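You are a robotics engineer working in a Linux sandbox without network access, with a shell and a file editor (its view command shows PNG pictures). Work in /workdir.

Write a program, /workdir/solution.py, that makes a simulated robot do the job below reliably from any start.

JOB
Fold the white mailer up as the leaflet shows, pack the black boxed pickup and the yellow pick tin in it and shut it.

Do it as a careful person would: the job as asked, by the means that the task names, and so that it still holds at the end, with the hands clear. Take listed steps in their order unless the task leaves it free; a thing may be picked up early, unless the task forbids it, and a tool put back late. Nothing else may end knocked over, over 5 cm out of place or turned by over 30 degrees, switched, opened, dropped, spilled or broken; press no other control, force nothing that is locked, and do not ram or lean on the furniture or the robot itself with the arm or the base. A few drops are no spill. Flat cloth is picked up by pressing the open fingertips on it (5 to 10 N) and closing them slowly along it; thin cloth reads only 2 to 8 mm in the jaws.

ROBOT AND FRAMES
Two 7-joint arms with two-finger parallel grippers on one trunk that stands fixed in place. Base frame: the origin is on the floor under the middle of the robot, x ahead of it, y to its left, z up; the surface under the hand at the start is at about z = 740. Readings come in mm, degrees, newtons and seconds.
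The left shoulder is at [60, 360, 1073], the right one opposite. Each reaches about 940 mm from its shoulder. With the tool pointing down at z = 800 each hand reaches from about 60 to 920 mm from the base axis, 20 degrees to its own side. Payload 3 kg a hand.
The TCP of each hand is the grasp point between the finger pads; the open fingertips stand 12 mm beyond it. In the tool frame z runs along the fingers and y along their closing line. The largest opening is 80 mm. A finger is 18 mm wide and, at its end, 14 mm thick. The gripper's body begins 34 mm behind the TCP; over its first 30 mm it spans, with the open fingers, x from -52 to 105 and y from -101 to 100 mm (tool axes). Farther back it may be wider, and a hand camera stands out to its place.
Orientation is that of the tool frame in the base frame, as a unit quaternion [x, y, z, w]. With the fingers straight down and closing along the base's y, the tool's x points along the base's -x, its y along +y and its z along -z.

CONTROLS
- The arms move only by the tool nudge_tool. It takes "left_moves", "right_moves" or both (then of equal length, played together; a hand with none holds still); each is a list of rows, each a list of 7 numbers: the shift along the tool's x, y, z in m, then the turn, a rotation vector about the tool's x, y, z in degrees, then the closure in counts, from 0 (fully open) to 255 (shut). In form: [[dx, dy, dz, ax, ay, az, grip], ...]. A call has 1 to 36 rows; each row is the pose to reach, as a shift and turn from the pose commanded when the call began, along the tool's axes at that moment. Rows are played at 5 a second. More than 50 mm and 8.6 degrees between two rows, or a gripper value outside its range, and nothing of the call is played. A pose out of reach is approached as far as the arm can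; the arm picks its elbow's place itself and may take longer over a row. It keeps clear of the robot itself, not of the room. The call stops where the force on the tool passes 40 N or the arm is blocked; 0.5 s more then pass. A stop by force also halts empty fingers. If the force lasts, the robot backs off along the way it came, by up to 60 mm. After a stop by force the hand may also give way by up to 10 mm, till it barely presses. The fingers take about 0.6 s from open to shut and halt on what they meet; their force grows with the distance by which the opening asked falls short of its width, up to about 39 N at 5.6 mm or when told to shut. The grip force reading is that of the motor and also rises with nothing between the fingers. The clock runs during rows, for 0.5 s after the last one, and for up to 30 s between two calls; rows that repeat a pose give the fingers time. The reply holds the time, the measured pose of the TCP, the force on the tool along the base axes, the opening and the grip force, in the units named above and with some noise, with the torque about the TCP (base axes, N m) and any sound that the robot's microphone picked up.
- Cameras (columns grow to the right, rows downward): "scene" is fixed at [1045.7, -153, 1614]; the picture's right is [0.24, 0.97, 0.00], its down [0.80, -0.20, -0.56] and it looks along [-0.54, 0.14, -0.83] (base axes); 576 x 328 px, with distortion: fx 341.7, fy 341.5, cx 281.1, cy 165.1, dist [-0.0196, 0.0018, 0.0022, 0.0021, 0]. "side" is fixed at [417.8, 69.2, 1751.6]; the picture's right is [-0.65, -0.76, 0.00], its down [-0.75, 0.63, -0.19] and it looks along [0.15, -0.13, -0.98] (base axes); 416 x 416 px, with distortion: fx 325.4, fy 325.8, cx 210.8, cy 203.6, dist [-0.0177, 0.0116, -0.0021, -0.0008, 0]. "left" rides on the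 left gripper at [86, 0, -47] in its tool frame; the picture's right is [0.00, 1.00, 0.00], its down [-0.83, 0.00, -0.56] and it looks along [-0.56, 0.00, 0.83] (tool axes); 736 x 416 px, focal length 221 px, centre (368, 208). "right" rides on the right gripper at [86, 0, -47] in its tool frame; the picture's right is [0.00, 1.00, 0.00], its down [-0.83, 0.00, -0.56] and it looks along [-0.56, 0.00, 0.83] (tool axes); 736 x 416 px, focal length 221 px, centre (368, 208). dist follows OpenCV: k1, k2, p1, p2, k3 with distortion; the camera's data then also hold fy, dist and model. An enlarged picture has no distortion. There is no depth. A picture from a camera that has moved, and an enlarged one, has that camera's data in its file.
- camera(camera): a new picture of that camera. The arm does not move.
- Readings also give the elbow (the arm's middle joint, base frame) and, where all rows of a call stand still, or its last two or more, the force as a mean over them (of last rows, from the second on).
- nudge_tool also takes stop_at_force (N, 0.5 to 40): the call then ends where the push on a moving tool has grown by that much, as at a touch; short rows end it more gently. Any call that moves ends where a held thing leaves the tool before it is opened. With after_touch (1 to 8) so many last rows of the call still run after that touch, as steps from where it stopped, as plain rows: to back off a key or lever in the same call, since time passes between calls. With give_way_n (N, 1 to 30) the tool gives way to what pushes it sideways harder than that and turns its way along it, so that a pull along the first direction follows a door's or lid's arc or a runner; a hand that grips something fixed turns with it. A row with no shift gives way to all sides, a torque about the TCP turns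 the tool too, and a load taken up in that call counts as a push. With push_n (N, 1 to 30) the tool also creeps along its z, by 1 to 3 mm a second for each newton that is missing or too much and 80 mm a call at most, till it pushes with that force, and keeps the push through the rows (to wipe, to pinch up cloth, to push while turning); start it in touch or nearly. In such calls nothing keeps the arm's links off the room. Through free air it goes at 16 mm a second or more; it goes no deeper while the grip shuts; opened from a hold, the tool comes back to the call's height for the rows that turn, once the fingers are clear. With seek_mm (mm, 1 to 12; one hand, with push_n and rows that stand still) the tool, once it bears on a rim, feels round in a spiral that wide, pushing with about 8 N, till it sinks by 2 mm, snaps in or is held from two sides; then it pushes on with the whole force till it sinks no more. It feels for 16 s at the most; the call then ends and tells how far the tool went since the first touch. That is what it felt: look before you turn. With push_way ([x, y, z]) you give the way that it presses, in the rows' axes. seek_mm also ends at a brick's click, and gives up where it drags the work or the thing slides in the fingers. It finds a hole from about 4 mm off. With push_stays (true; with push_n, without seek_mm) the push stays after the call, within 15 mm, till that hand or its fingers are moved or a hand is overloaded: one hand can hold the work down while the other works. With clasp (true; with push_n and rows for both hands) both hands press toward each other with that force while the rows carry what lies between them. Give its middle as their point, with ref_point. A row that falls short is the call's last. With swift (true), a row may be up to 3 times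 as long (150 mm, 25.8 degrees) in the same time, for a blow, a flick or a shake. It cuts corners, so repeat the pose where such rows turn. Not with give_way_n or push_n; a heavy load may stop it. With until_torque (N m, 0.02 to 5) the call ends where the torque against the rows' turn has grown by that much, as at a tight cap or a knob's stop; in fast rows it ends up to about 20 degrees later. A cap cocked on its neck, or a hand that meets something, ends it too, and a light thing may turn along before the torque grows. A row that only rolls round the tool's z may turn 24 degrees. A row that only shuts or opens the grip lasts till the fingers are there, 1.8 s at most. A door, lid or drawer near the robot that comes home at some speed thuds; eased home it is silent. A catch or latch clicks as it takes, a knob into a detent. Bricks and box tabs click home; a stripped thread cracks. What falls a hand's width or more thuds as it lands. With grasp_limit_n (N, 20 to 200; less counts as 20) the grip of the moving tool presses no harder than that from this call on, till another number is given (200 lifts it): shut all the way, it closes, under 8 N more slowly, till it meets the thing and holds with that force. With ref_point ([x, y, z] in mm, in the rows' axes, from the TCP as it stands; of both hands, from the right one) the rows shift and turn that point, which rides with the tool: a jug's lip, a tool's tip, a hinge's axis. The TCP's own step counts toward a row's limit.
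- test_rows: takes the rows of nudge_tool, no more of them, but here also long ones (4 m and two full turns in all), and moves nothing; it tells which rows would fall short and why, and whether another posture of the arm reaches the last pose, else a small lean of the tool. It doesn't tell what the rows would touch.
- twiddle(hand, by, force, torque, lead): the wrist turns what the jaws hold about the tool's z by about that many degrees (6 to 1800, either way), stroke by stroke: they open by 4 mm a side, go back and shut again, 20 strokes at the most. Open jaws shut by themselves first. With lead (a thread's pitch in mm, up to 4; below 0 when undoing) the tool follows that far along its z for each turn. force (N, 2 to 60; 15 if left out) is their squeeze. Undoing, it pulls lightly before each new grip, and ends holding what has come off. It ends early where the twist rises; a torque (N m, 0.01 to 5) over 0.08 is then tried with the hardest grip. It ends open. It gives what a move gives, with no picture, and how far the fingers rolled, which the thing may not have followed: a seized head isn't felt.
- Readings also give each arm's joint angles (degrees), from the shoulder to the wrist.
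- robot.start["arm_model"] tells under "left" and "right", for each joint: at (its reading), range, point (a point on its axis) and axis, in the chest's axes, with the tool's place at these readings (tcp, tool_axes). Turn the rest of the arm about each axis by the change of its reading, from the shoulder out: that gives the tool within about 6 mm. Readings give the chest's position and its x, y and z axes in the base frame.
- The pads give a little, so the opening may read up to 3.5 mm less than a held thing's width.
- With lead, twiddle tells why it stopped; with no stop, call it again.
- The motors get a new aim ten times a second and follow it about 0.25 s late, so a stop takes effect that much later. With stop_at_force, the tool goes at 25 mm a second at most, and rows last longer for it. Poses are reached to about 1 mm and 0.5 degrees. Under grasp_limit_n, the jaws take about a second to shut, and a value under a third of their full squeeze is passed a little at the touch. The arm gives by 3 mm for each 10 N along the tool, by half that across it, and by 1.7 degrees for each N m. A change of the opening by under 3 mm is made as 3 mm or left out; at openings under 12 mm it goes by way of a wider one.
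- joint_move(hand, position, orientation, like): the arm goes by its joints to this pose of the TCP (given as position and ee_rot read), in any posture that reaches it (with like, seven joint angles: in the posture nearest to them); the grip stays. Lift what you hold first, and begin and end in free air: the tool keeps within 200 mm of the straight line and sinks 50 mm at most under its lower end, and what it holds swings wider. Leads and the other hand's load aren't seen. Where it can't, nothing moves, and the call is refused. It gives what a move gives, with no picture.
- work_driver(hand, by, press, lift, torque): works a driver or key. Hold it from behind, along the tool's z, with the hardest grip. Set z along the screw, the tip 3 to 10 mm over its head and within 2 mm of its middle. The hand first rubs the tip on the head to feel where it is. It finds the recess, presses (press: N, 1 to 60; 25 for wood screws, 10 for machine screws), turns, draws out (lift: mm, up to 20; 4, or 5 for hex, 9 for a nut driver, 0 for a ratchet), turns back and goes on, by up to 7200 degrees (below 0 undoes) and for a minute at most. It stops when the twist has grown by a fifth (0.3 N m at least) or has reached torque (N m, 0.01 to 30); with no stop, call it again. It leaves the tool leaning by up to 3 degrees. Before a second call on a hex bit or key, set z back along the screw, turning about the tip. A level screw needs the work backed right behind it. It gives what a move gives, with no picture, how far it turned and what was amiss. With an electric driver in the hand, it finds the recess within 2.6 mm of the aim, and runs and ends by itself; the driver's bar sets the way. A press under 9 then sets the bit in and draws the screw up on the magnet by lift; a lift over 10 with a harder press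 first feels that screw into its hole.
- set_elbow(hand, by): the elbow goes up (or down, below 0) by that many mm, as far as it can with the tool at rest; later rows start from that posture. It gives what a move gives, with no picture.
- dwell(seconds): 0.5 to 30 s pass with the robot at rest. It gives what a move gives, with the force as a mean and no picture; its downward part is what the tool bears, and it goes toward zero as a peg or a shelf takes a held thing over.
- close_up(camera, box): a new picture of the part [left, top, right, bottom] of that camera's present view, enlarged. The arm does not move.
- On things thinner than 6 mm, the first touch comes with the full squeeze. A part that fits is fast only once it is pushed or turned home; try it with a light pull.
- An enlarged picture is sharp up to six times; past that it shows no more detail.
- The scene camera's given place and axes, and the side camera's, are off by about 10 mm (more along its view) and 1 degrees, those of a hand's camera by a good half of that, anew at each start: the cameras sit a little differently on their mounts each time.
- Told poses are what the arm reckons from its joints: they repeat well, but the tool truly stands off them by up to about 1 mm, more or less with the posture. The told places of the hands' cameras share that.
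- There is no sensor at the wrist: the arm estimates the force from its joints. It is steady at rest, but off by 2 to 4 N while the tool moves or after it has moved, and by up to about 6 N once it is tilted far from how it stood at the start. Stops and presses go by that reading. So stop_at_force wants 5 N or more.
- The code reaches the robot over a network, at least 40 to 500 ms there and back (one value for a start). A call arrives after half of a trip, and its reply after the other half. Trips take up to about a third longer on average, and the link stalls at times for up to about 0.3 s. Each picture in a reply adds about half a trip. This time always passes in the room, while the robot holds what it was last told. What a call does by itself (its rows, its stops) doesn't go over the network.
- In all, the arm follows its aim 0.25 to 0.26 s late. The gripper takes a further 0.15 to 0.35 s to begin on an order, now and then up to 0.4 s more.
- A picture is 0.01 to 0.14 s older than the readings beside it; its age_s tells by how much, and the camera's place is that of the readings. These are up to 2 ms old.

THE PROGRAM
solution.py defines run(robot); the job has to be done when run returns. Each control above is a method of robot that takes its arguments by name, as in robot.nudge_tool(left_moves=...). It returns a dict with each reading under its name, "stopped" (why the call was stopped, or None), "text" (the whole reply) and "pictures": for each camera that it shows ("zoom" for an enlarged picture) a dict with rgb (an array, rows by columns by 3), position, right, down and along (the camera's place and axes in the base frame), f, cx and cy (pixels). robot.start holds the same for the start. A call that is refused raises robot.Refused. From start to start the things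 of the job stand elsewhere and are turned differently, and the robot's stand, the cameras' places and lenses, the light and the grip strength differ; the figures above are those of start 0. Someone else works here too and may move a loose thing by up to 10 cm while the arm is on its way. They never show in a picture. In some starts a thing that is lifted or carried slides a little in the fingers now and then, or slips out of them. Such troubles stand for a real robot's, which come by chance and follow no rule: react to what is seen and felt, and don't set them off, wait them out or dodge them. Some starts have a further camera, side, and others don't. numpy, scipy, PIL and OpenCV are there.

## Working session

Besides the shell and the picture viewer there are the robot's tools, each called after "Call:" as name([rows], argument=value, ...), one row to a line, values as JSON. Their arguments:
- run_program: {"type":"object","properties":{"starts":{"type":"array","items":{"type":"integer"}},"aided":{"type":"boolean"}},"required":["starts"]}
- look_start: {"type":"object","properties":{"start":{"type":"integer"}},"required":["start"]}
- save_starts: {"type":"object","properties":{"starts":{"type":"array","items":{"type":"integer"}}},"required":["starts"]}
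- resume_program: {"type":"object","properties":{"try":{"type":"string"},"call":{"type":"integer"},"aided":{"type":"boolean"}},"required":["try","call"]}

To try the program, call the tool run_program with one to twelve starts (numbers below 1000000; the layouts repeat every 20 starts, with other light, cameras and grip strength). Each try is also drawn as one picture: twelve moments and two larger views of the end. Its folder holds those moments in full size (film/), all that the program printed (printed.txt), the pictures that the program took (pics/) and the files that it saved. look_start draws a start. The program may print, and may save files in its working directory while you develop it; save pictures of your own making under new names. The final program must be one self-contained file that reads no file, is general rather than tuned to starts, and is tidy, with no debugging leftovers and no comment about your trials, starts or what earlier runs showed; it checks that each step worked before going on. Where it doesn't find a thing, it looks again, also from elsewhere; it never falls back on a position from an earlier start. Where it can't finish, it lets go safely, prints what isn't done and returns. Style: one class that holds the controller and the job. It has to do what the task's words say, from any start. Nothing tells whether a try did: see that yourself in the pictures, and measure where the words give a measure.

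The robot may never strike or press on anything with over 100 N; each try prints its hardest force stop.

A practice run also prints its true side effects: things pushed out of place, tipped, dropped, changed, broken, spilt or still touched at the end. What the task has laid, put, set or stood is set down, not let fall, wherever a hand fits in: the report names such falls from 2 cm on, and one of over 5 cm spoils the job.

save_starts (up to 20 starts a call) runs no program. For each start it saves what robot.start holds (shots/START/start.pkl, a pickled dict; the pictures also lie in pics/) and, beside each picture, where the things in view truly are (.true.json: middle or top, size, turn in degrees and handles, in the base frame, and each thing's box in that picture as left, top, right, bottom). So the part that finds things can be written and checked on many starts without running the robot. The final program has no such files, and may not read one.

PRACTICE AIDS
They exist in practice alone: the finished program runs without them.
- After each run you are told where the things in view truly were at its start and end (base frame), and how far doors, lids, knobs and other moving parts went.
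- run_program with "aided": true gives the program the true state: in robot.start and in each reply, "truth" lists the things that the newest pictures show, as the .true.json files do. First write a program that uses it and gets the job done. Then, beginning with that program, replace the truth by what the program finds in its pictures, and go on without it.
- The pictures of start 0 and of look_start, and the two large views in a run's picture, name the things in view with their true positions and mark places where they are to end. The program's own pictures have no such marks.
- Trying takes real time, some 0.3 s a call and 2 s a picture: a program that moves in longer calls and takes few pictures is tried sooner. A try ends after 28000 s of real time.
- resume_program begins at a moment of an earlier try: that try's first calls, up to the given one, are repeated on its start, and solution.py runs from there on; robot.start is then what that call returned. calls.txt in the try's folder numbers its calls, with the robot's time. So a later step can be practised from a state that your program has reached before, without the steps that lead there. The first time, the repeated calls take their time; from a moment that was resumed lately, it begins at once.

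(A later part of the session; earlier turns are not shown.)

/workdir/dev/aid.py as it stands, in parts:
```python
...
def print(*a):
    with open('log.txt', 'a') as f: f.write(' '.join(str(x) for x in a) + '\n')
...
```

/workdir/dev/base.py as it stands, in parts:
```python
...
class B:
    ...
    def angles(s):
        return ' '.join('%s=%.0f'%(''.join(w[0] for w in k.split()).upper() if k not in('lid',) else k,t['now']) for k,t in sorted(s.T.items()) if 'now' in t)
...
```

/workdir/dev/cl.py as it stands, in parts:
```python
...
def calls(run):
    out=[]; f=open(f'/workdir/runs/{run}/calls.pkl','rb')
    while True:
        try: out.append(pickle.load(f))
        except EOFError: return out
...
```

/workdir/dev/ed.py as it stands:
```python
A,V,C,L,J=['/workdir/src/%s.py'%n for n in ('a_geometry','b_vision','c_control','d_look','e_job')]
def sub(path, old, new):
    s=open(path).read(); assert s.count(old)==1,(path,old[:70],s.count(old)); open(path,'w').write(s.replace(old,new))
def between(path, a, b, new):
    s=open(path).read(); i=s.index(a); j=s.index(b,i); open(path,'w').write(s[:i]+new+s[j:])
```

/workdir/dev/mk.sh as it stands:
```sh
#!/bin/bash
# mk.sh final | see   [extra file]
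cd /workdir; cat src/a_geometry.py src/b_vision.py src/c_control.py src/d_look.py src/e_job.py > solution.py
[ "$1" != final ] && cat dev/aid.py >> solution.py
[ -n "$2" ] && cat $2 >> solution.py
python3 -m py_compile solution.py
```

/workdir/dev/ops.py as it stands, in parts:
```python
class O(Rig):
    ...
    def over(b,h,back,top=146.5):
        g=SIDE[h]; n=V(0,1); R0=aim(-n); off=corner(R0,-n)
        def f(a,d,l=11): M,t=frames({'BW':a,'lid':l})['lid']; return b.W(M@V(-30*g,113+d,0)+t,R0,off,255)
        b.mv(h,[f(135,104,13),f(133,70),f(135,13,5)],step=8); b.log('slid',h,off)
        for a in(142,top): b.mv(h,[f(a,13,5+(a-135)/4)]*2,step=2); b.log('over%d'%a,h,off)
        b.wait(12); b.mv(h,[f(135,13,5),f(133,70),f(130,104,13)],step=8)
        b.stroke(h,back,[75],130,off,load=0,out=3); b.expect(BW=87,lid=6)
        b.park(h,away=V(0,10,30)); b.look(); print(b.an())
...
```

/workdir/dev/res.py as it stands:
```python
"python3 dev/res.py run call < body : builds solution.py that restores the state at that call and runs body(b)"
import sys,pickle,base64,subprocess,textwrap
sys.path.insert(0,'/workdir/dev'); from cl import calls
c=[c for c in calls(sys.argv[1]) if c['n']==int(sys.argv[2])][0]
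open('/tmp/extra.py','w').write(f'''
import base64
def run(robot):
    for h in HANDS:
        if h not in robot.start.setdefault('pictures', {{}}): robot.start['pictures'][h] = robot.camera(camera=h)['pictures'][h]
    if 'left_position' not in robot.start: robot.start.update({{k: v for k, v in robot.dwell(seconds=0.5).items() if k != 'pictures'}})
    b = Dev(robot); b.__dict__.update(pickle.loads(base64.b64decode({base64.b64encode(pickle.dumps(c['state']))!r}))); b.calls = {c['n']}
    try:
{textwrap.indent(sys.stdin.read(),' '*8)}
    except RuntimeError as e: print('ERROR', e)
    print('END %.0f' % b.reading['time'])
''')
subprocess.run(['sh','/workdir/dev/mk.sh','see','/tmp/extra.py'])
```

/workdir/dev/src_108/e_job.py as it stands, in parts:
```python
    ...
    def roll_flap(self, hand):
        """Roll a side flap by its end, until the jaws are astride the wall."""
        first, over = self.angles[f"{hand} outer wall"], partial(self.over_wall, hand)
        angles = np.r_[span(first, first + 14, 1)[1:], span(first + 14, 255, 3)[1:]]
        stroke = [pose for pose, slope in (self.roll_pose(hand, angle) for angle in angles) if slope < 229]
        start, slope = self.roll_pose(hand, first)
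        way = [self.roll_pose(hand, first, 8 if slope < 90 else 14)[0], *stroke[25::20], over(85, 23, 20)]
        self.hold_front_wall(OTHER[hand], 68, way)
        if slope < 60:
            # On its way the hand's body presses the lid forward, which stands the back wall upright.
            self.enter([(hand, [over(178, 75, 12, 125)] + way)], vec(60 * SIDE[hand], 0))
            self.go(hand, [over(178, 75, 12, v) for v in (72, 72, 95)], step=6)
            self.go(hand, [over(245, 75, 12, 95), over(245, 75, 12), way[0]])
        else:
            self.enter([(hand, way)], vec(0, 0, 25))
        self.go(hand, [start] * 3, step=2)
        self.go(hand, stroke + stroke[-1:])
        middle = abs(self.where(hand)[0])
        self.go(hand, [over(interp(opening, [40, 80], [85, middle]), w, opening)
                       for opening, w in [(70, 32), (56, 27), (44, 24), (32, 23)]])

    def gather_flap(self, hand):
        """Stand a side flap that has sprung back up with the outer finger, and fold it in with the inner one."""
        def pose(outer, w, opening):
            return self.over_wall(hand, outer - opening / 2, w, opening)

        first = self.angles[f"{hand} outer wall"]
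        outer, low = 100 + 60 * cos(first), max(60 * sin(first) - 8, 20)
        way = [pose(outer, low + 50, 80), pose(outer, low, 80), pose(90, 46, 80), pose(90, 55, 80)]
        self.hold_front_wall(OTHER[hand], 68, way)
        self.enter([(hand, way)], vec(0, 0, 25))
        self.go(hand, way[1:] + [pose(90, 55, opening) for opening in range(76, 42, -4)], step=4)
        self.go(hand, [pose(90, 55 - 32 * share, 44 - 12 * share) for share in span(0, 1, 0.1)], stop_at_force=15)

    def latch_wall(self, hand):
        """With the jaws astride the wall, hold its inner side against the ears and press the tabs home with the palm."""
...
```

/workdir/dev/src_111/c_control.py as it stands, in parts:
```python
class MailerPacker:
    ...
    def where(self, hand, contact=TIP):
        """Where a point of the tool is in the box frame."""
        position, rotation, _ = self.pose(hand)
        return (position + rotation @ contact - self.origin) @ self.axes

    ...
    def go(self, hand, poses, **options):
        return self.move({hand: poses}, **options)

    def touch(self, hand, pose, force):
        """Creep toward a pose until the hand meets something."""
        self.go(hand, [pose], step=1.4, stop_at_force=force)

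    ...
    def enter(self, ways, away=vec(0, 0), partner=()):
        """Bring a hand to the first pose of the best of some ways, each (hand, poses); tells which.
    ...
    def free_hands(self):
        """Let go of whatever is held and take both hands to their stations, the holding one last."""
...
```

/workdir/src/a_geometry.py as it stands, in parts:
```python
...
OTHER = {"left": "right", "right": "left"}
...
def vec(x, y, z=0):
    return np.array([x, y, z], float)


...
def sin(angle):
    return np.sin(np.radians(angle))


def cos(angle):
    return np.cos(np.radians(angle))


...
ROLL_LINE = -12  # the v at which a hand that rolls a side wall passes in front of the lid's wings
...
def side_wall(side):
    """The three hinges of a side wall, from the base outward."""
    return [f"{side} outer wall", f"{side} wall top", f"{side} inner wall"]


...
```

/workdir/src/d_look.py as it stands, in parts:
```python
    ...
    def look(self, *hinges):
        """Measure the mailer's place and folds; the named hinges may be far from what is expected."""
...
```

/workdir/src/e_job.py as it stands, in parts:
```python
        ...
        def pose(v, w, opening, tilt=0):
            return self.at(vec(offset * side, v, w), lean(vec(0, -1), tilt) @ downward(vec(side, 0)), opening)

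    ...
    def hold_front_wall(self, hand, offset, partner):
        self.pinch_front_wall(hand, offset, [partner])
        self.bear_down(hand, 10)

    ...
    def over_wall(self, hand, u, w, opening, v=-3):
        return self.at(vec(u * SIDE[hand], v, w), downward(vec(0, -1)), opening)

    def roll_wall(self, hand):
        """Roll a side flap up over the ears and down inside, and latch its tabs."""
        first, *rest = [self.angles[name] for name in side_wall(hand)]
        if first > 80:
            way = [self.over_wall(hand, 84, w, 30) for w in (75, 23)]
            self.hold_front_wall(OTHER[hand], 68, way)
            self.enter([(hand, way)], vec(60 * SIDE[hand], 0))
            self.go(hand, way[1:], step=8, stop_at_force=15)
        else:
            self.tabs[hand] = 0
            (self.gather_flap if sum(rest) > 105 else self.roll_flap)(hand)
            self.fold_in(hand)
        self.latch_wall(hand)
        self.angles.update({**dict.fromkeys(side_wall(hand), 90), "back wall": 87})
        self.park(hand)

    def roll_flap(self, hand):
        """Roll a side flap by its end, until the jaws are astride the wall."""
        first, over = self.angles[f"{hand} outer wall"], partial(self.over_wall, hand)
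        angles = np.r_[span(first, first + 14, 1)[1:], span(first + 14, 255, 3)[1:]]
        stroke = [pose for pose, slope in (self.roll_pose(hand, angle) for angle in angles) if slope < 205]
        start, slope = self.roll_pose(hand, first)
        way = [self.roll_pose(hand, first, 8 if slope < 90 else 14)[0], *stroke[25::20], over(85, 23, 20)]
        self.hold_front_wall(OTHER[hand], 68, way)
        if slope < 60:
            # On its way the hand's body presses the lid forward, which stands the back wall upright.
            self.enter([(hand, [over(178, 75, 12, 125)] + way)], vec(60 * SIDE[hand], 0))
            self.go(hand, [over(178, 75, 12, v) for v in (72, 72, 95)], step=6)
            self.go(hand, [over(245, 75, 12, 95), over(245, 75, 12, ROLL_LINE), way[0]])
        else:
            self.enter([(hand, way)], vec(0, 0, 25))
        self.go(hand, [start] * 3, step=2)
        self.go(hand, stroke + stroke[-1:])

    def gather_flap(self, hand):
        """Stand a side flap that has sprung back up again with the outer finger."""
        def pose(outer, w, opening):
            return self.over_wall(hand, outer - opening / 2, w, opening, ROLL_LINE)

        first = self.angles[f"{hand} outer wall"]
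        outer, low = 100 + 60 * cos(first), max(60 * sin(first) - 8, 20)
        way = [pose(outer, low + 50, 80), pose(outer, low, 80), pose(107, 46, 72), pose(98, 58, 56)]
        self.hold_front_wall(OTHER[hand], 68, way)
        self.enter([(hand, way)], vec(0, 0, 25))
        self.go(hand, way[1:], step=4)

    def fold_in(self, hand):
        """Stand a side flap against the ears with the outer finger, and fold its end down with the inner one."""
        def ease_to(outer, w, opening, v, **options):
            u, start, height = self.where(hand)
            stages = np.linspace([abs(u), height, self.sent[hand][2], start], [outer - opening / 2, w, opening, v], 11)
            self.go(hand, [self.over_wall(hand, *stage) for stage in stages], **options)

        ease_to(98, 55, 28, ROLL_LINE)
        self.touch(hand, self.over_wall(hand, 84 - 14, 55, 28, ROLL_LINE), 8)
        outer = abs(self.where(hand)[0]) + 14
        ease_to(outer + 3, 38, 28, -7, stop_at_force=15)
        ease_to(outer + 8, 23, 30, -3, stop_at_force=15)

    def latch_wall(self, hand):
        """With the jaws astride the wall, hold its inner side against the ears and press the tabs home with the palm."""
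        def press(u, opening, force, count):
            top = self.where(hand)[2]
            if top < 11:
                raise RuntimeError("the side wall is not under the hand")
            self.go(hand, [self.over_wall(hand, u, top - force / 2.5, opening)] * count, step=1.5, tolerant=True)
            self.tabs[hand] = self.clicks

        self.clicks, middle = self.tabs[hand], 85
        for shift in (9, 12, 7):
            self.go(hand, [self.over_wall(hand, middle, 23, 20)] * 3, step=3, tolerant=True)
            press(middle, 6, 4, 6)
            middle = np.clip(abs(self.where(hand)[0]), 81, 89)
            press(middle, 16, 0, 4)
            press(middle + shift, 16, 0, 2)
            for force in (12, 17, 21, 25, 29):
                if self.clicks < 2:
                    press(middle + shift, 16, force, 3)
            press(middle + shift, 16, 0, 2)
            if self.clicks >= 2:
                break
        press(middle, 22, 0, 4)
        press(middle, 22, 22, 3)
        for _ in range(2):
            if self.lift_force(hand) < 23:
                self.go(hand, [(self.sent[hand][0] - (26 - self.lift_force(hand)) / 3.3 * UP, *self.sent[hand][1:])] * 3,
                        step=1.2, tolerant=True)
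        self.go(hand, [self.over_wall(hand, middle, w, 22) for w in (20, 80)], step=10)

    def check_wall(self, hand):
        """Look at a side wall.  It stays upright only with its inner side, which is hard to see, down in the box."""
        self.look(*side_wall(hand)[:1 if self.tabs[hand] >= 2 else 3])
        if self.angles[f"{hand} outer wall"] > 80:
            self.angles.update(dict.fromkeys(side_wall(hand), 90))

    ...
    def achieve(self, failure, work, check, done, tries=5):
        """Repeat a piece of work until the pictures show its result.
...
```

```bash
cd /workdir && cat log.txt; rm log.txt
```

```text
-3 23 [np.float64(1.7), np.float64(1.7), np.float64(1.7), np.float64(1.0), np.float64(1.0), np.float64(-1.9)]
-3 38 [np.float64(5.2), np.float64(4.2), np.float64(0.2), np.float64(-2.0), np.float64(-2.8), np.float64(-6.8)]
-3 45 [np.float64(9.2), np.float64(4.2), np.float64(0.2), np.float64(-2.8), np.float64(-5.8), np.float64(-8.4)]
-3 55 [np.float64(9.2), np.float64(4.2), np.float64(0.2), np.float64(-2.8), np.float64(-5.8), np.float64(-8.5)]
-8 23 [np.float64(-0.8), np.float64(-3.3), np.float64(-3.3), np.float64(-3.4), np.float64(-3.4), np.float64(-3.4)]
-8 38 [np.float64(4.9), np.float64(4.2), np.float64(0.2), np.float64(-2.0), np.float64(-2.8), np.float64(-6.8)]
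-8 45 [np.float64(8.7), np.float64(4.2), np.float64(0.2), np.float64(-2.8), np.float64(-5.8), np.float64(-9.0)]
-8 55 [np.float64(8.7), np.float64(4.2), np.float64(0.2), np.float64(-2.8), np.float64(-5.8), np.float64(-9.8)]
-12 23 [np.float64(-0.8), np.float64(-5.8), np.float64(-7.3), np.float64(-7.4), np.float64(-7.4), np.float64(-7.4)]
-12 38 [np.float64(4.7), np.float64(4.2), np.float64(0.2), np.float64(-2.0), np.float64(-2.8), np.float64(-6.8)]
-12 45 [np.float64(4.7), np.float64(4.2), np.float64(0.2), np.float64(-2.8), np.float64(-5.8), np.float64(-9.0)]
-12 55 [np.float64(4.7), np.float64(4.2), np.float64(0.2), np.float64(-2.8), np.float64(-5.8), np.float64(-9.8)]
```

```bash
cd /workdir && export PYTHONPATH=dev:$PYTHONPATH && python3 - <<'E'
from ed import *
between(J,"        ease_to(98, 55, 28, ROLL_LINE)","    def latch_wall",'''        ease_to(100, 55, 20, ROLL_LINE)
        self.touch(hand, self.over_wall(hand, 86 - 10, 55, 20, ROLL_LINE), 8)
        outer = abs(self.where(hand)[0]) + 10
        ease_to(outer + 3, 40, 24, -5, stop_at_force=15)
        ease_to(outer + 8, 23, 28, -3, stop_at_force=15)

''')
sub(J,"pose(107, 46, 72), pose(98, 58, 56)]","pose(112, 46, 70), pose(104, 58, 54)]")
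E
python3 dev/res.py 108_start105 429 <<'E'
b.look(); b.origin = b.origin + vec(0, -3.5); b.roll_wall('right'); b.free_hands(); b.check_wall('right')
E
```

```text
(no output)
```

Call:
resume_program(try="108_start105", call=428, aided=true)

```text
start 105: the program ran to its end; ended at 1281 s after 45 calls; force stops 0; side effects: none; picture: runs/114_start105/film.png
truly, at the start (base frame, mm): white mailer middle [566.0, 23.0, 741.0], turned -38.0 degrees; black boxed pickup middle [580.0, 334.0, 749.0], turned 82.0 degrees; white mailer inside top [568.0, 26.0, 743.0], turned -38.0 degrees; yellow pick tin middle [566.0, -330.0, 748.0], turned -74.0 degrees; white mailer left back ear middle [530.0, 155.0, 741.0], turned to 0.0 degrees (shut 90.0, open 0.0); white mailer left lid wing middle [590.0, 214.0, 741.0], turned to 0.0 degrees (shut 90.0, open 0.0); white mailer left inner wall middle [421.0, 136.0, 741.0], turned to 0.0 degrees (shut 90.0, open 0.0); white mailer left wall top middle [447.0, 116.0, 741.0], turned to 0.0 degrees (shut 90.0, open 0.0); white mailer left outer wall middle [472.0, 96.0, 741.0], turned to -0.0 degrees (shut 90.0, open 0.0); white mailer right front ear middle [601.0, -109.0, 741.0], turned to -0.0 degrees (shut 90.0, open 0.0); white mailer back wall middle [617.0, 89.0, 741.0], turned to -0.0 degrees (shut 90.0, open 0.0); white mailer lid middle [667.0, 154.0, 741.0], turned to -0.0 degrees (shut 90.0, open 0.0); white mailer right inner wall middle [710.0, -90.0, 741.0], turned to 0.0 degrees (shut 90.0, open 0.0); white mailer tuck flap middle [715.0, 215.0, 741.0], turned to -0.0 degrees (shut 90.0, open 0.0); white mailer right wall top middle [685.0, -70.0, 741.0], turned to 0.0 degrees (shut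 90.0, open 0.0); white mailer left front ear middle [429.0, 25.0, 741.0], turned to -0.0 degrees (shut 90.0, open 0.0)
truly, at the end (base frame, mm): white mailer middle [466.0, -38.0, 741.0], turned -87.0 degrees; black boxed pickup middle [580.0, 334.0, 749.0], turned 82.0 degrees; white mailer inside top [470.0, -38.0, 743.0], turned -87.0 degrees; yellow pick tin middle [566.0, -330.0, 748.0], turned -74.0 degrees; white mailer right lid wing middle [521.0, -134.0, 853.0], turned to 0.0 degrees (shut 90.0, open 0.0); white mailer left lid wing middle [511.0, 63.0, 853.0], turned to 0.3 degrees (shut 90.0, open 0.0); white mailer tuck flap middle [500.0, -36.0, 928.0], turned to 20.0 degrees (shut 90.0, open 0.0); white mailer left wall top middle [462.0, 47.0, 801.0], turned to 87.9 degrees (shut 90.0, open 0.0); white mailer right wall top middle [470.0, -123.0, 801.0], turned to 88.0 degrees (shut 90.0, open 0.0); white mailer lid middle [516.0, -35.0, 853.0], turned to 6.2 degrees (shut 90.0, open 0.0); white mailer left outer wall middle [462.0, 51.0, 771.0], turned to 89.5 degrees (shut 90.0, open 0.0); white mailer left front ear middle [432.0, 46.0, 770.0], turned to 89.5 degrees (shut 90.0, open 0.0); white mailer left inner wall middle [462.0, 44.0, 772.0], turned to 91.4 degrees (shut 90.0, open 0.0); white mailer right outer wall middle [470.0, -126.0, 771.0], turned to 89.5 degrees (shut 90.0, open 0.0); white mailer right back ear middle [501.0, -121.0, 770.0], turned to 89.5 degrees (shut 90.0, open 0.0); white mailer right inner wall middle [470.0, -119.0, 772.0], turned to 91.3 degrees (shut 90.0, open 0.0)
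truly, parts that move: white mailer left back ear turns from 90 (shut) to 0 (open) degrees: 0 at the start, 0 to 89.5 on the way, 89.5 at the end; white mailer left lid wing turns from 90 (shut) to 0 (open) degrees: 0 at the start, 0 to 0.3 on the way, 0.3 at the end; white mailer left inner wall turns from 90 (shut) to 0 (open) degrees: 0 at the start, 0 to 91.4 on the way, 91.4 at the end; white mailer left wall top turns from 90 (shut) to 0 (open) degrees: 0 at the start, 0 to 88 on the way, 87.9 at the end; white mailer left outer wall turns from 90 (shut) to 0 (open) degrees: -0 at the start, -0 to 89.5 on the way, 89.5 at the end; white mailer right front ear turns from 90 (shut) to 0 (open) degrees: -0 at the start, -0 to 90.3 on the way, 89.5 at the end; white mailer back wall turns from 90 (shut) to 0 (open) degrees: -0 at the start, -0 to 89.2 on the way, 89.2 at the end; white mailer lid turns from 90 (shut) to 0 (open) degrees: -0 at the start, -0 to 7.9 on the way, 6.2 at the end
```

```bash
cd /workdir && export PYTHONPATH=dev:$PYTHONPATH && cat runs/114_start105/log.txt; python3 dev/cl.py 114_start105 444 462 right ROW RWT RIW
```

```text
  >1 467,-37,-87 FW=90 BW=87 lid=9 TF=21 LFE=89 LBE=80 LOW=89 LWT=90 LIW=89 RFE=91 RBE=85 RIW=12 q0.91 ERR [27.8 -1.9] 3.1 LBE:89!
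#432 roll_wall right
  heard: click, click
    latch w9/F2/z21/55 w16/F2/z20/52 w18/F-1/z20/56 w17/F13/z19/60 w17/F16/z18/71 w17/F22/z17/81** w18/F2/z17/81** w22/F4/z18/79** w22/F23/z16/89** w22/F26/z16/89**
  >2 465,-39,-87 RBE=81 ROW=90 RWT=90 RIW=88 q0.90 lid:6! LBE:90! RBE:90!
END 1280
444 nudge r p [ 88.7 -12.2  52.2] F [1.7 1.1 3.1] w79.4 g0.1 ROW=86.6 RWT=11.2 RIW=106.6 
445 nudge r p [ 88.6 -12.4  52.1] F [1.5 0.9 2.8] w79.4 g0.0 ROW=86.4 RWT=11.2 RIW=106.7 
446 nudge r p [ 87.3 -11.9  59.2] F [-3.9 -1.7 11.8] w24.5 g11.1 ROW=78.5 RWT=5.8 RIW=115.8 
447 nudge r p [ 86.9 -11.8  60. ] F [ 2.1 -0.4  4.4] w21.1 g3.3 ROW=80.4 RWT=6.5 RIW=116.8 STOP
448 nudge r p [ 86.8 -11.3  59.5] F [ 2.2 -0.6  2.8] w31.1 g0.5 ROW=75.9 RWT=7.1 RIW=112.5 STOP
449 nudge r p [ 86.1 -11.3  59.7] F [ 2.2 -0.   2.4] w21.6 g1.0 ROW=80.6 RWT=8.2 RIW=115.6 STOP
450 nudge r p [83.3 -3.5 23.3] F [-2.5 -0.1  5.1] w21.2 g2.1 ROW=90.6 RWT=41.5 RIW=128.1 
451 nudge r p [83.8 -4.1 20.9] F [-5.   1.4  1.8] w9.4 g10.9 ROW=90.5 RWT=55.3 RIW=123.0 
452 nudge r p [84.2 -3.4 20.2] F [-0.4  0.2  2.3] w16.5 g1.3 ROW=90.4 RWT=51.7 RIW=122.5 
453 nudge r p [89.5 -4.4 19.9] F [-11.2   0.3  -0.6] w18.0 g5.7 ROW=90.6 RWT=56.0 RIW=122.8 
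454 nudge r p [89.4 -4.2 19.2] F [-6.6 -3.9 12.6] w17.3 g3.4 ROW=90.4 RWT=60.3 RIW=119.3 
455 nudge r p [89.3 -4.1 18.2] F [-8.4 -4.1 15.7] w17.2 g2.4 ROW=89.9 RWT=70.8 RIW=109.3 
456 nudge r p [89.2 -4.1 17.2] F [-8.1 -5.6 21.6] w16.7 g1.0 ROW=89.6 RWT=81.2 RIW=99.1  heard: click, click
457 nudge r p [89.8 -4.3 17.3] F [-8.6 -1.5  2.5] w17.9 g4.0 ROW=89.6 RWT=81.3 RIW=99.1 
458 nudge r p [84.6 -3.5 17.7] F [4.  0.7 3.9] w21.8 g0.0 ROW=90.4 RWT=79.4 RIW=99.9 
459 nudge r p [84. -3. 16.] F [ 4.3 -5.1 22.8] w21.8 g0.2 ROW=90.4 RWT=89.0 RIW=91.4 
460 nudge r p [84. -3. 16.] F [ 4.5 -5.7 25.7] w21.8 g0.1 ROW=90.4 RWT=89.2 RIW=91.3 
461 nudge r p [85.2 -3.6 79.4] F [ 0.6 -1.  -0.2] w21.8 g0.1 ROW=89.5 RWT=88.0 RIW=91.3 
462 nudge r p [307.4 136.3 106.5] F [1.2 0.  0.6] w21.8 g0.0 RWT=88.0 RIW=91.3 
```

```bash
cd /workdir && export PYTHONPATH=dev:$PYTHONPATH && python3 dev/cl.py 108_start105 440 450 right ROW RWT RIW; python3 dev/cl.py 108_start105 470 484 right ROW RWT RIW; python3 - <<'E'
from cl import calls
for c in calls('114_start105'):
    if 446<=c['n']<=450: print(c['n'],c['reply']['stopped'])
E
grep -n "roll_wall" runs/108_start105/log.txt runs/106_start60/log.txt
```

```text
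440 nudge r p [89.  -3.4 52.1] F [ 1.7 -0.1  4.4] w80.1 g0.0 ROW=78.7 RWT=11.3 RIW=109.9 
441 nudge r p [88.2 -2.4 46.6] F [-6.6 -5.  33.6] w80.1 g0.4 ROW=80.2 RWT=5.1 RIW=118.0 
442 nudge r p [74.2 -2.  40.9] F [-0.   1.4  3.7] w32.1 g0.8 ROW=86.8 RWT=7.5 RIW=128.1 STOP
443 nudge r p [75.2 -2.5 54.6] F [ 3.2 -1.4 -1.3] w32.0 g1.0 ROW=86.0 RWT=5.7 RIW=114.2 
444 nudge r p [305.5 136.9 111. ] F [ 2.2  0.2 -0.2] w31.6 g0.1 
445 nudge l p [305.3 137.  110.9] F [ 2.3  0.1 -0.2] w31.6 g0.0 
446 nudge l p [305.3 137.  110.9] F [ 2.1  0.1 -0.1] w31.6 g0.1 
447 nudge l p [305.3 137.1 110.9] F [1.5 0.5 0.4] w31.6 g0.0 ROW=42.5 RWT=0.6 RIW=68.1 
448 joint  p [305.4 137.  110.9] F [1.8 1.1 0.5] w31.6 g0.1 ROW=42.5 RWT=0.6 RIW=68.1 
449 dwell  p [305.3 137.  110.9] F [1.6 1.  0.5] w31.6 g0.1 ROW=42.5 RWT=0.6 RIW=68.1 
450 joint  p [203.2  25.7 305.2] F [2.6 1.2 0.4] w31.6 g0.0 ROW=42.5 RWT=0.6 RIW=68.1 
470 nudge r p [82.3 -1.7 50.5] F [ 2.2 -1.7  8.4] w80.1 g0.1 ROW=75.4 RWT=5.1 RIW=114.3 STOP
471 nudge r p [83.4 -2.3 62.4] F [ 2.   0.5 -1.6] w80.1 g0.1 ROW=66.8 RWT=4.6 RIW=106.8 
472 nudge r p [292.1 160.2 110.6] F [0.9 0.9 0.6] w80.1 g0.1 RIW=109.1 
473 nudge l p [292.  160.1 110.7] F [0.8 0.7 0.7] w80.1 g0.0 RIW=109.1 
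474 nudge l p [291.9 160.2 110.7] F [1.1 0.7 0.5] w80.1 g0.0 RIW=109.1 
475 nudge l p [291.9 160.1 110.7] F [1.7 1.3 1. ] w80.1 g0.0 ROW=59.8 RWT=5.6 RIW=109.1 
476 joint  p [292.  160.1 110.7] F [1.5 0.5 0.5] w80.1 g0.1 ROW=59.8 RWT=5.6 RIW=109.1 
477 dwell  p [292.  160.1 110.7] F [1.6 0.4 0.5] w80.1 g0.1 ROW=59.8 RWT=5.6 RIW=109.1 
478 joint  p [199.9  44.3 305.3] F [2.3 1.2 0.1] w80.1 g0.1 ROW=59.8 RWT=5.6 RIW=109.1 
479 dwell  p [199.7  44.2 305.5] F [2.3 0.9 0.1] w80.1 g0.1 ROW=59.8 RWT=5.6 RIW=109.1 
483 joint  p [208.1  44.3 305.5] F [ 2.   0.7 -0.1] w80.1 g0.1 ROW=59.8 RWT=5.6 RIW=109.1 
484 dwell  p [208.1  44.4 305.5] F [ 2.   0.9 -0.1] w80.1 g0.0 ROW=59.8 RWT=5.6 RIW=109.1 
446 None
447 stopped in row 4 (right hand): the force on the tool changed by as much as was asked; the commanded pose now lies on the row's line, as far along as the tool got
448 stopped in row 5 (right hand): the force on the tool changed by as much as was asked; the commanded pose now lies on the row's line, as far along as the tool got
449 stopped in row 4 (right hand): the force on the tool changed by as much as was asked; the commanded pose now lies on the row's line, as far along as the tool got
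450 None
runs/108_start105/log.txt:42:#390 roll_wall left
runs/108_start105/log.txt:46:#428 roll_wall right
runs/108_start105/log.txt:51:#460 roll_wall right
runs/108_start105/log.txt:56:#488 roll_wall right
runs/108_start105/log.txt:60:#513 roll_wall right
runs/108_start105/log.txt:66:#553 roll_wall right
runs/106_start60/log.txt:38:#340 roll_wall left
runs/106_start60/log.txt:42:#377 roll_wall right
```

```bash
cd /workdir && export PYTHONPATH=dev:$PYTHONPATH && python3 - <<'E'
from ed import *
sub(J,"            self.fold_in(hand)\n","")
sub(J,"if slope < 205]","if slope < 229]")
between(J,"\n    def gather_flap","    def latch_wall",'''        middle = abs(self.where(hand)[0])
        self.go(hand, [over(interp(opening, [40, 80], [85, middle]), w, opening)
                       for opening, w in [(70, 32), (56, 27), (44, 24), (32, 23)]])

    def gather_flap(self, hand):
        """Stand a side flap that has sprung back up with the outer finger, and fold it in with the inner one."""
        def pose(outer, w, opening):
            return self.over_wall(hand, outer - opening / 2, w, opening, ROLL_LINE)

        first = self.angles[f"{hand} outer wall"]
        outer, low = max(100 + 60 * cos(first), 118), max(60 * sin(first) - 8, 20)
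        way = [pose(outer, low + 50, 80), pose(outer, low, 80), pose(113, 46, 70), pose(104, 57, 52)]
        self.hold_front_wall(OTHER[hand], 68, way)
        self.enter([(hand, way)], vec(0, 0, 25))
        self.go(hand, way[1:] + [pose(98, 56, 40), pose(97, 54, 30), pose(97, 42, 26)], step=3)
        self.go(hand, [self.over_wall(hand, 85, w, 26) for w in (34, 23)], step=3)

''')
E
sed -n '/def roll_flap/,/def latch_wall/p' src/e_job.py
python3 dev/res.py 108_start105 429 <<'E'
b.look(); b.origin = b.origin + vec(0, -4.5); b.roll_wall('right'); b.free_hands(); b.check_wall('right')
E
```

```text
    def roll_flap(self, hand):
        """Roll a side flap by its end, until the jaws are astride the wall."""
        first, over = self.angles[f"{hand} outer wall"], partial(self.over_wall, hand)
        angles = np.r_[span(first, first + 14, 1)[1:], span(first + 14, 255, 3)[1:]]
        stroke = [pose for pose, slope in (self.roll_pose(hand, angle) for angle in angles) if slope < 229]
        start, slope = self.roll_pose(hand, first)
        way = [self.roll_pose(hand, first, 8 if slope < 90 else 14)[0], *stroke[25::20], over(85, 23, 20)]
        self.hold_front_wall(OTHER[hand], 68, way)
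        if slope < 60:
            # On its way the hand's body presses the lid forward, which stands the back wall upright.
            self.enter([(hand, [over(178, 75, 12, 125)] + way)], vec(60 * SIDE[hand], 0))
            self.go(hand, [over(178, 75, 12, v) for v in (72, 72, 95)], step=6)
            self.go(hand, [over(245, 75, 12, 95), over(245, 75, 12, ROLL_LINE), way[0]])
        else:
            self.enter([(hand, way)], vec(0, 0, 25))
        self.go(hand, [start] * 3, step=2)
        self.go(hand, stroke + stroke[-1:])
        middle = abs(self.where(hand)[0])
        self.go(hand, [over(interp(opening, [40, 80], [85, middle]), w, opening)
                       for opening, w in [(70, 32), (56, 27), (44, 24), (32, 23)]])

    def gather_flap(self, hand):
        """Stand a side flap that has sprung back up with the outer finger, and fold it in with the inner one."""
        def pose(outer, w, opening):
            return self.over_wall(hand, outer - opening / 2, w, opening, ROLL_LINE)

        first = self.angles[f"{hand} outer wall"]
        outer, low = max(100 + 60 * cos(first), 118), max(60 * sin(first) - 8, 20)
        way = [pose(outer, low + 50, 80), pose(outer, low, 80), pose(113, 46, 70), pose(104, 57, 52)]
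        self.hold_front_wall(OTHER[hand], 68, way)
        self.enter([(hand, way)], vec(0, 0, 25))
        self.go(hand, way[1:] + [pose(98, 56, 40), pose(97, 54, 30), pose(97, 42, 26)], step=3)
        self.go(hand, [self.over_wall(hand, 85, w, 26) for w in (34, 23)], step=3)

    def latch_wall(self, hand):
```

Call:
resume_program(try="108_start105", call=428, aided=true)

```text
start 105: the program ran to its end; ended at 1269 s after 42 calls; force stops 0; side effects: none; picture: runs/115_start105/film.png
truly, at the start (base frame, mm): white mailer middle [566.0, 23.0, 741.0], turned -38.0 degrees; black boxed pickup middle [580.0, 334.0, 749.0], turned 82.0 degrees; white mailer inside top [568.0, 26.0, 743.0], turned -38.0 degrees; yellow pick tin middle [566.0, -330.0, 748.0], turned -74.0 degrees; white mailer left back ear middle [530.0, 155.0, 741.0], turned to 0.0 degrees (shut 90.0, open 0.0); white mailer left lid wing middle [590.0, 214.0, 741.0], turned to 0.0 degrees (shut 90.0, open 0.0); white mailer left inner wall middle [421.0, 136.0, 741.0], turned to 0.0 degrees (shut 90.0, open 0.0); white mailer left wall top middle [447.0, 116.0, 741.0], turned to 0.0 degrees (shut 90.0, open 0.0); white mailer left outer wall middle [472.0, 96.0, 741.0], turned to -0.0 degrees (shut 90.0, open 0.0); white mailer right front ear middle [601.0, -109.0, 741.0], turned to -0.0 degrees (shut 90.0, open 0.0); white mailer back wall middle [617.0, 89.0, 741.0], turned to -0.0 degrees (shut 90.0, open 0.0); white mailer lid middle [667.0, 154.0, 741.0], turned to -0.0 degrees (shut 90.0, open 0.0); white mailer right inner wall middle [710.0, -90.0, 741.0], turned to 0.0 degrees (shut 90.0, open 0.0); white mailer tuck flap middle [715.0, 215.0,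 741.0], turned to -0.0 degrees (shut 90.0, open 0.0); white mailer right wall top middle [685.0, -70.0, 741.0], turned to 0.0 degrees (shut 90.0, open 0.0); white mailer left front ear middle [429.0, 25.0, 741.0], turned to -0.0 degrees (shut 90.0, open 0.0)
truly, at the end (base frame, mm): white mailer middle [466.0, -38.0, 741.0], turned -88.0 degrees; black boxed pickup middle [580.0, 334.0, 749.0], turned 82.0 degrees; white mailer inside top [470.0, -38.0, 743.0], turned -88.0 degrees; yellow pick tin middle [566.0, -330.0, 748.0], turned -74.0 degrees; white mailer right lid wing middle [519.0, -135.0, 853.0], turned to 0.0 degrees (shut 90.0, open 0.0); white mailer left lid wing middle [511.0, 62.0, 853.0], turned to 0.3 degrees (shut 90.0, open 0.0); white mailer tuck flap middle [497.0, -37.0, 928.0], turned to 19.8 degrees (shut 90.0, open 0.0); white mailer left wall top middle [463.0, 47.0, 801.0], turned to 88.0 degrees (shut 90.0, open 0.0); white mailer right wall top middle [470.0, -123.0, 801.0], turned to 87.8 degrees (shut 90.0, open 0.0); white mailer lid middle [515.0, -36.0, 853.0], turned to 7.6 degrees (shut 90.0, open 0.0); white mailer left outer wall middle [463.0, 50.0, 771.0], turned to 89.5 degrees (shut 90.0, open 0.0); white mailer left front ear middle [432.0, 46.0, 770.0], turned to 89.5 degrees (shut 90.0, open 0.0); white mailer left inner wall middle [463.0, 43.0, 772.0], turned to 91.3 degrees (shut 90.0, open 0.0); white mailer right outer wall middle [470.0, -127.0, 771.0], turned to 89.5 degrees (shut 90.0, open 0.0); white mailer right back ear middle [501.0, -122.0, 770.0], turned to 89.5 degrees (shut 90.0, open 0.0); white mailer right inner wall middle [470.0, -120.0, 772.0], turned to 91.5 degrees (shut 90.0, open 0.0)
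truly, parts that move: white mailer left back ear turns from 90 (shut) to 0 (open) degrees: 0 at the start, 0 to 89.5 on the way, 89.5 at the end; white mailer left lid wing turns from 90 (shut) to 0 (open) degrees: 0 at the start, 0 to 0.3 on the way, 0.3 at the end; white mailer left inner wall turns from 90 (shut) to 0 (open) degrees: 0 at the start, 0 to 91.3 on the way, 91.3 at the end; white mailer left wall top turns from 90 (shut) to 0 (open) degrees: 0 at the start, 0 to 88 on the way, 88 at the end; white mailer left outer wall turns from 90 (shut) to 0 (open) degrees: -0 at the start, -0 to 89.5 on the way, 89.5 at the end; white mailer right front ear turns from 90 (shut) to 0 (open) degrees: -0 at the start, -0 to 90.3 on the way, 89.5 at the end; white mailer back wall turns from 90 (shut) to 0 (open) degrees: -0 at the start, -0 to 89.2 on the way, 89.2 at the end; white mailer lid turns from 90 (shut) to 0 (open) degrees: -0 at the start, -0 to 7.8 on the way, 7.6 at the end
```

```bash
cd /workdir && export PYTHONPATH=dev:$PYTHONPATH && cat runs/115_start105/log.txt; python3 dev/cl.py 115_start105 444 456 right ROW RWT RIW; sed -n 44,75p runs/108_start105/log.txt
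```

```text
  >1 467,-37,-87 FW=90 BW=87 lid=9 TF=21 LFE=89 LBE=80 LOW=89 LWT=90 LIW=89 RFE=91 RBE=85 RIW=12 q0.91 ERR [27.8 -1.8] 3.1 LBE:89!
#432 roll_wall right
  heard: click, click
    latch w9/F1/z21/56 w17/F0/z21/52 w18/F-1/z21/57 w18/F10/z19/60 w18/F17/z19/68 w17/F20/z17/81** w18/F0/z18/81** w22/F1/z18/79** w22/F20/z16/89** w22/F26/z16/89**
  >2 465,-39,-87 ROW=90 RWT=90 RIW=88 q0.93 LBE:90! RBE:90!
END 1268
444 nudge r p [ 88.8 -12.2  51.6] F [2.2 1.  2.8] w79.4 g0.0 ROW=83.0 RWT=10.8 RIW=108.9 
445 nudge r p [ 89.9 -11.6  40.1] F [-8.1 -0.3 14.9] w80.1 g1.5 ROW=84.9 RWT=6.1 RIW=124.5 
446 nudge r p [83.3 -3.1 24.5] F [-2.8 -1.4  4.6] w32.8 g2.1 ROW=90.5 RWT=26.8 RIW=134.2 
447 nudge r p [81.7 -3.3 22.8] F [-4.8 -1.5  1.8] w21.1 g3.1 ROW=90.6 RWT=36.0 RIW=130.6 
448 nudge r p [83.8 -3.1 21. ] F [-1.8 -0.4  0.6] w9.4 g11.8 ROW=90.5 RWT=56.0 RIW=122.6 
449 nudge r p [84.1 -3.4 20.8] F [-0.4  0.   0. ] w16.7 g1.1 ROW=90.5 RWT=52.3 RIW=122.8 
450 nudge r p [88.7 -4.1 20.6] F [-11.1  -1.6  -0.6] w18.0 g5.1 ROW=90.5 RWT=56.6 RIW=122.4 
451 nudge r p [88.8 -3.7 19.3] F [-9.7 -3.1  9.8] w17.9 g4.7 ROW=90.4 RWT=59.5 RIW=120.0 
452 nudge r p [88.9 -3.8 18.7] F [-9.1 -4.9 17. ] w17.7 g3.8 ROW=90.0 RWT=67.9 RIW=112.0 
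453 nudge r p [88.4 -3.9 17.3] F [-8.3 -5.3 19.5] w17.0 g2.9 ROW=89.6 RWT=81.2 RIW=99.1  heard: click, click
454 nudge r p [89.2 -3.9 17.5] F [-9.4 -1.3  0.5] w18.0 g4.8 ROW=89.6 RWT=81.2 RIW=99.1 
455 nudge r p [84.3 -3.5 18. ] F [2.4 0.3 1. ] w22.1 g0.1 ROW=89.6 RWT=78.9 RIW=100.3 
456 nudge r p [82.9 -2.7 16.3] F [ 3.1 -4.2 20.1] w22.1 g0.1 ROW=90.4 RWT=88.9 RIW=91.5 
    latch w10/F2/z22/55 w17/F-1/z22/50 w18/F-2/z22/56 w17/F2/z20/59 w17/F11/z18/70 w17/F14/z17/81** w18/F-2/z18/81** w22/F-2/z18/80** w22/F16/z16/87** w22/F22/z16/89**
  >25 467,-37,-87 FW=90 BW=87 TF=21 LOW=89 LWT=90 LIW=89 q0.92 LBE:89!
#428 roll_wall right
  STOP 442 row 4 (right hand):  47 N (t
Interrupted: stopped in row 4 (right hand): the force on the tool passed its limit at 47 N (the readings are from after the stop); the commanded pose is now the measured one
  >26 474,-33,-93 TF=25 RFE=92 ROW=41 RWT=50 RIW=16 q0.84 TF:20! RWT:1! RIW:68!
  items27 pickup err [ 0.9 -1.5] -1 pick tin err [-0.1 -0.5] 0
#460 roll_wall right
  STOP 470 row 23 (right hand):  40 N (
Interrupted: stopped in row 23 (right hand): the force on the tool passed its limit at 40 N (the readings are from after the stop); the commanded pose is now the measured one
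  >28 484,-23,-95 RBE=87 ROW=60 RWT=-2 RIW=119 q0.77 RLW:49! RWT:6! RIW:109!
  items29 pickup err [ 0.9 -0.8] -1 pick tin err [0.9 1.2] 0
#488 roll_wall right
Interrupted: the hands would meet
  >30 490,-17,-99 RLW=-9 RWT=2 q0.71 RLW:48! RIW:109!
  items31 pickup err [ 0.9 -1.3] -1 pick tin err [-0.1  0.7] 0
#513 roll_wall right
Interrupted: the hands would meet
  >32 494,-12,-103 BW=84 lid=12 TF=23 LBE=80 LLW=3 RIW=116 q0.67 lid:8! RLW:47! RIW:109!
  items33 pickup err [ 0.9 -1.2] 0 pick tin err [1.9 0.8] 0
#538 drag [466. -20.]
  >34 463,-20,-90 TF=20 ROW=57 q0.81 RLW:46! RIW:109!
#553 roll_wall right
Interrupted: the hands would meet
  >35 465,-16,-93 lid=9 TF=24 q0.75 RLW:45! RWT:6! RIW:108!
  items36 pickup err [ 0.9 -1. ] -1 pick tin err [0.9 1. ] 0
Not done: the right side wall is not latched; the mailer is not packed and shut.
END 1539 s cpu 53
```

```bash
cd /workdir && export PYTHONPATH=dev:$PYTHONPATH && python3 dev/res.py 108_start105 461 <<'E'
b.look(*side_wall('right'))
b.achieve('not latched', partial(b.roll_wall, 'right'), partial(b.check_wall, 'right'), lambda slack: b.angles['right outer wall'] > 80 and b.tabs['right'] >= 2, tries=2)
E
```

```text
(no output)
```

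Call:
resume_program(try="108_start105", call=460, aided=true)

```text
start 105: the program ran to its end; ended at 1417 s after 67 calls; force stops 3, the hardest at 48 N; side effects: none; picture: runs/116_start105/film.png
truly, at the start (base frame, mm): white mailer middle [566.0, 23.0, 741.0], turned -38.0 degrees; black boxed pickup middle [580.0, 334.0, 749.0], turned 82.0 degrees; white mailer inside top [568.0, 26.0, 743.0], turned -38.0 degrees; yellow pick tin middle [566.0, -330.0, 748.0], turned -74.0 degrees; white mailer left back ear middle [530.0, 155.0, 741.0], turned to 0.0 degrees (shut 90.0, open 0.0); white mailer left lid wing middle [590.0, 214.0, 741.0], turned to 0.0 degrees (shut 90.0, open 0.0); white mailer left inner wall middle [421.0, 136.0, 741.0], turned to 0.0 degrees (shut 90.0, open 0.0); white mailer left wall top middle [447.0, 116.0, 741.0], turned to 0.0 degrees (shut 90.0, open 0.0); white mailer left outer wall middle [472.0, 96.0, 741.0], turned to -0.0 degrees (shut 90.0, open 0.0); white mailer right front ear middle [601.0, -109.0, 741.0], turned to -0.0 degrees (shut 90.0, open 0.0); white mailer back wall middle [617.0, 89.0, 741.0], turned to -0.0 degrees (shut 90.0, open 0.0); white mailer lid middle [667.0, 154.0, 741.0], turned to -0.0 degrees (shut 90.0, open 0.0); white mailer right inner wall middle [710.0, -90.0, 741.0], turned to 0.0 degrees (shut 90.0, open 0.0); white mailer tuck flap middle [715.0, 215.0, 741.0], turned to -0.0 degrees (shut 90.0, open 0.0); white mailer right wall top middle [685.0, -70.0, 741.0], turned to 0.0 degrees (shut 90.0, open 0.0); white mailer left front ear middle [429.0, 25.0, 741.0], turned to -0.0 degrees (shut 90.0, open 0.0)
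truly, at the end (base frame, mm): white mailer middle [474.0, -37.0, 741.0], turned -93.0 degrees; black boxed pickup middle [580.0, 334.0, 749.0], turned 82.0 degrees; white mailer inside top [478.0, -37.0, 743.0], turned -93.0 degrees; yellow pick tin middle [566.0, -330.0, 748.0], turned -74.0 degrees; white mailer right lid wing middle [518.0, -138.0, 853.0], turned to -0.5 degrees (shut 90.0, open 0.0); white mailer left lid wing middle [527.0, 59.0, 853.0], turned to 0.3 degrees (shut 90.0, open 0.0); white mailer right inner wall middle [468.0, -158.0, 815.0], turned to 68.3 degrees (shut 90.0, open 0.0); white mailer tuck flap middle [505.0, -39.0, 928.0], turned to 20.2 degrees (shut 90.0, open 0.0); white mailer right wall top middle [467.0, -168.0, 787.0], turned to 1.5 degrees (shut 90.0, open 0.0); white mailer left wall top middle [478.0, 48.0, 801.0], turned to 87.8 degrees (shut 90.0, open 0.0); white mailer lid middle [523.0, -40.0, 853.0], turned to 7.5 degrees (shut 90.0, open 0.0); white mailer right outer wall middle [469.0, -146.0, 763.0], turned to 46.6 degrees (shut 90.0, open 0.0); white mailer left outer wall middle [478.0, 51.0, 771.0], turned to 89.5 degrees (shut 90.0, open 0.0); white mailer right back ear middle [500.0, -126.0, 770.0], turned to 85.1 degrees (shut 90.0, open 0.0); white mailer left back ear middle [509.0, 46.0, 770.0], turned to 89.5 degrees (shut 90.0, open 0.0); white mailer left inner wall middle [478.0, 44.0, 772.0], turned to 91.5 degrees (shut 90.0, open 0.0)
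truly, parts that move: white mailer left back ear turns from 90 (shut) to 0 (open) degrees: 0 at the start, 0 to 89.5 on the way, 89.5 at the end; white mailer left lid wing turns from 90 (shut) to 0 (open) degrees: 0 at the start, 0 to 0.3 on the way, 0.3 at the end; white mailer left inner wall turns from 90 (shut) to 0 (open) degrees: 0 at the start, 0 to 91.5 on the way, 91.5 at the end; white mailer left wall top turns from 90 (shut) to 0 (open) degrees: 0 at the start, 0 to 88 on the way, 87.8 at the end; white mailer left outer wall turns from 90 (shut) to 0 (open) degrees: -0 at the start, -0 to 89.5 on the way, 89.5 at the end; white mailer right front ear turns from 90 (shut) to 0 (open) degrees: -0 at the start, -0 to 96.3 on the way, 88.4 at the end; white mailer back wall turns from 90 (shut) to 0 (open) degrees: -0 at the start, -0 to 89 on the way, 89 at the end; white mailer lid turns from 90 (shut) to 0 (open) degrees: -0 at the start, -0 to 8.2 on the way, 7.5 at the end
```

```bash
cd /workdir && export PYTHONPATH=dev:$PYTHONPATH && cat runs/116_start105/log.txt; python3 dev/cl.py 116_start105 468 482 right ROW RWT RIW RLW; python3 dev/res.py 108_start105 554 <<'E'
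b.look(*side_wall('right'))
b.achieve('not latched', partial(b.roll_wall, 'right'), partial(b.check_wall, 'right'), lambda slack: b.angles['right outer wall'] > 80 and b.tabs['right'] >= 2, tries=2)
E
```

```text
  >1 474,-32,-93 FW=91 BW=88 lid=8 TF=23 LFE=89 LBE=81 LOW=89 LWT=90 LIW=88 RFE=93 RBE=85 ROW=41 RWT=49 RIW=21 q0.86 ERR [20.2 -1.3] -1.8 RWT:1! RIW:68!
#468 roll_wall right
  STOP 479 row 3 (right hand):  47 N (t
Interrupted: stopped in row 3 (right hand): the force on the tool passed its limit at 47 N (the readings are from after the stop); the commanded pose is now the measured one
  >2 473,-37,-93 ROW=35 RIW=24 q0.84 RWT:1! RIW:68!
  items3 pickup err [ 0.9 -1. ] 0 pick tin err [-0.1  0. ] 0
#497 roll_wall right
  STOP 508 row 2 (right hand):  48 N (t
Interrupted: stopped in row 2 (right hand): the force on the tool passed its limit at 48 N (the readings are from after the stop); the commanded pose is now the measured one
  >4 472,-38,-93 ROW=46 RWT=40 RIW=28 q0.82 RWT:2! RIW:68!
  items5 pickup err [ 0.9 -1.4] 0 pick tin err [-0.1 -0.4] 0
ERROR not latched
END 1416
469 joint  p [200.1  44.9 305.8] F [1.6 1.2 0.8] w31.6 g0.1 RWT=0.6 RIW=68.1 RLW=-0.5 
470 nudge l p [200.2  44.8 305.8] F [1.6 0.8 0.8] w31.6 g0.0 
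471 nudge l p [200.  45. 306.] F [1.5 0.4 1. ] w31.6 g0.0 
472 nudge l p [200.   44.9 306. ] F [1.4 0.5 0.9] w31.6 g0.0 
473 nudge l p [200.   44.8 306. ] F [1.4 0.3 1. ] w31.6 g0.1 
474 joint  p [293.1 159.9 107.8] F [ 1.5 -0.5  0.1] w31.6 g0.1 
475 nudge r p [175.6 -12.3  86.3] F [0.4 0.7 1.9] w55.6 g0.1 ROW=42.5 RWT=0.6 RIW=68.1 RLW=-0.5 
476 nudge r p [163.  -12.5  81.1] F [2.9 0.2 0.5] w55.6 g0.1 ROW=42.8 RWT=1.2 RIW=72.9 RLW=-0.5 
477 nudge r p [ 88.  -12.   59.3] F [ 2.2 -0.3  1.1] w79.2 g0.0 ROW=79.4 RWT=5.4 RIW=105.3 RLW=-0.5 
478 nudge r p [ 87.6 -11.9  44.7] F [-6.4 -3.  28.3] w80.1 g1.2 ROW=80.1 RWT=4.3 RIW=118.4 RLW=-0.5 
479 nudge r p [77.1 -8.2 45.3] F [1.1 0.8 6.2] w56.3 g1.0 ROW=79.9 RWT=5.1 RIW=117.5 RLW=-0.5 STOP
480 nudge r p [77.9 -8.8 57.2] F [ 2.5  0.5 -0.3] w44.5 g0.5 ROW=81.3 RWT=5.2 RIW=107.3 RLW=-0.5 
481 nudge r p [291.8 160.7 112.1] F [ 0.6 -0.5  0.4] w44.4 g0.1 
482 nudge l p [291.5 160.4 112.2] F [ 0.5 -0.4  0.7] w44.4 g0.1 
```

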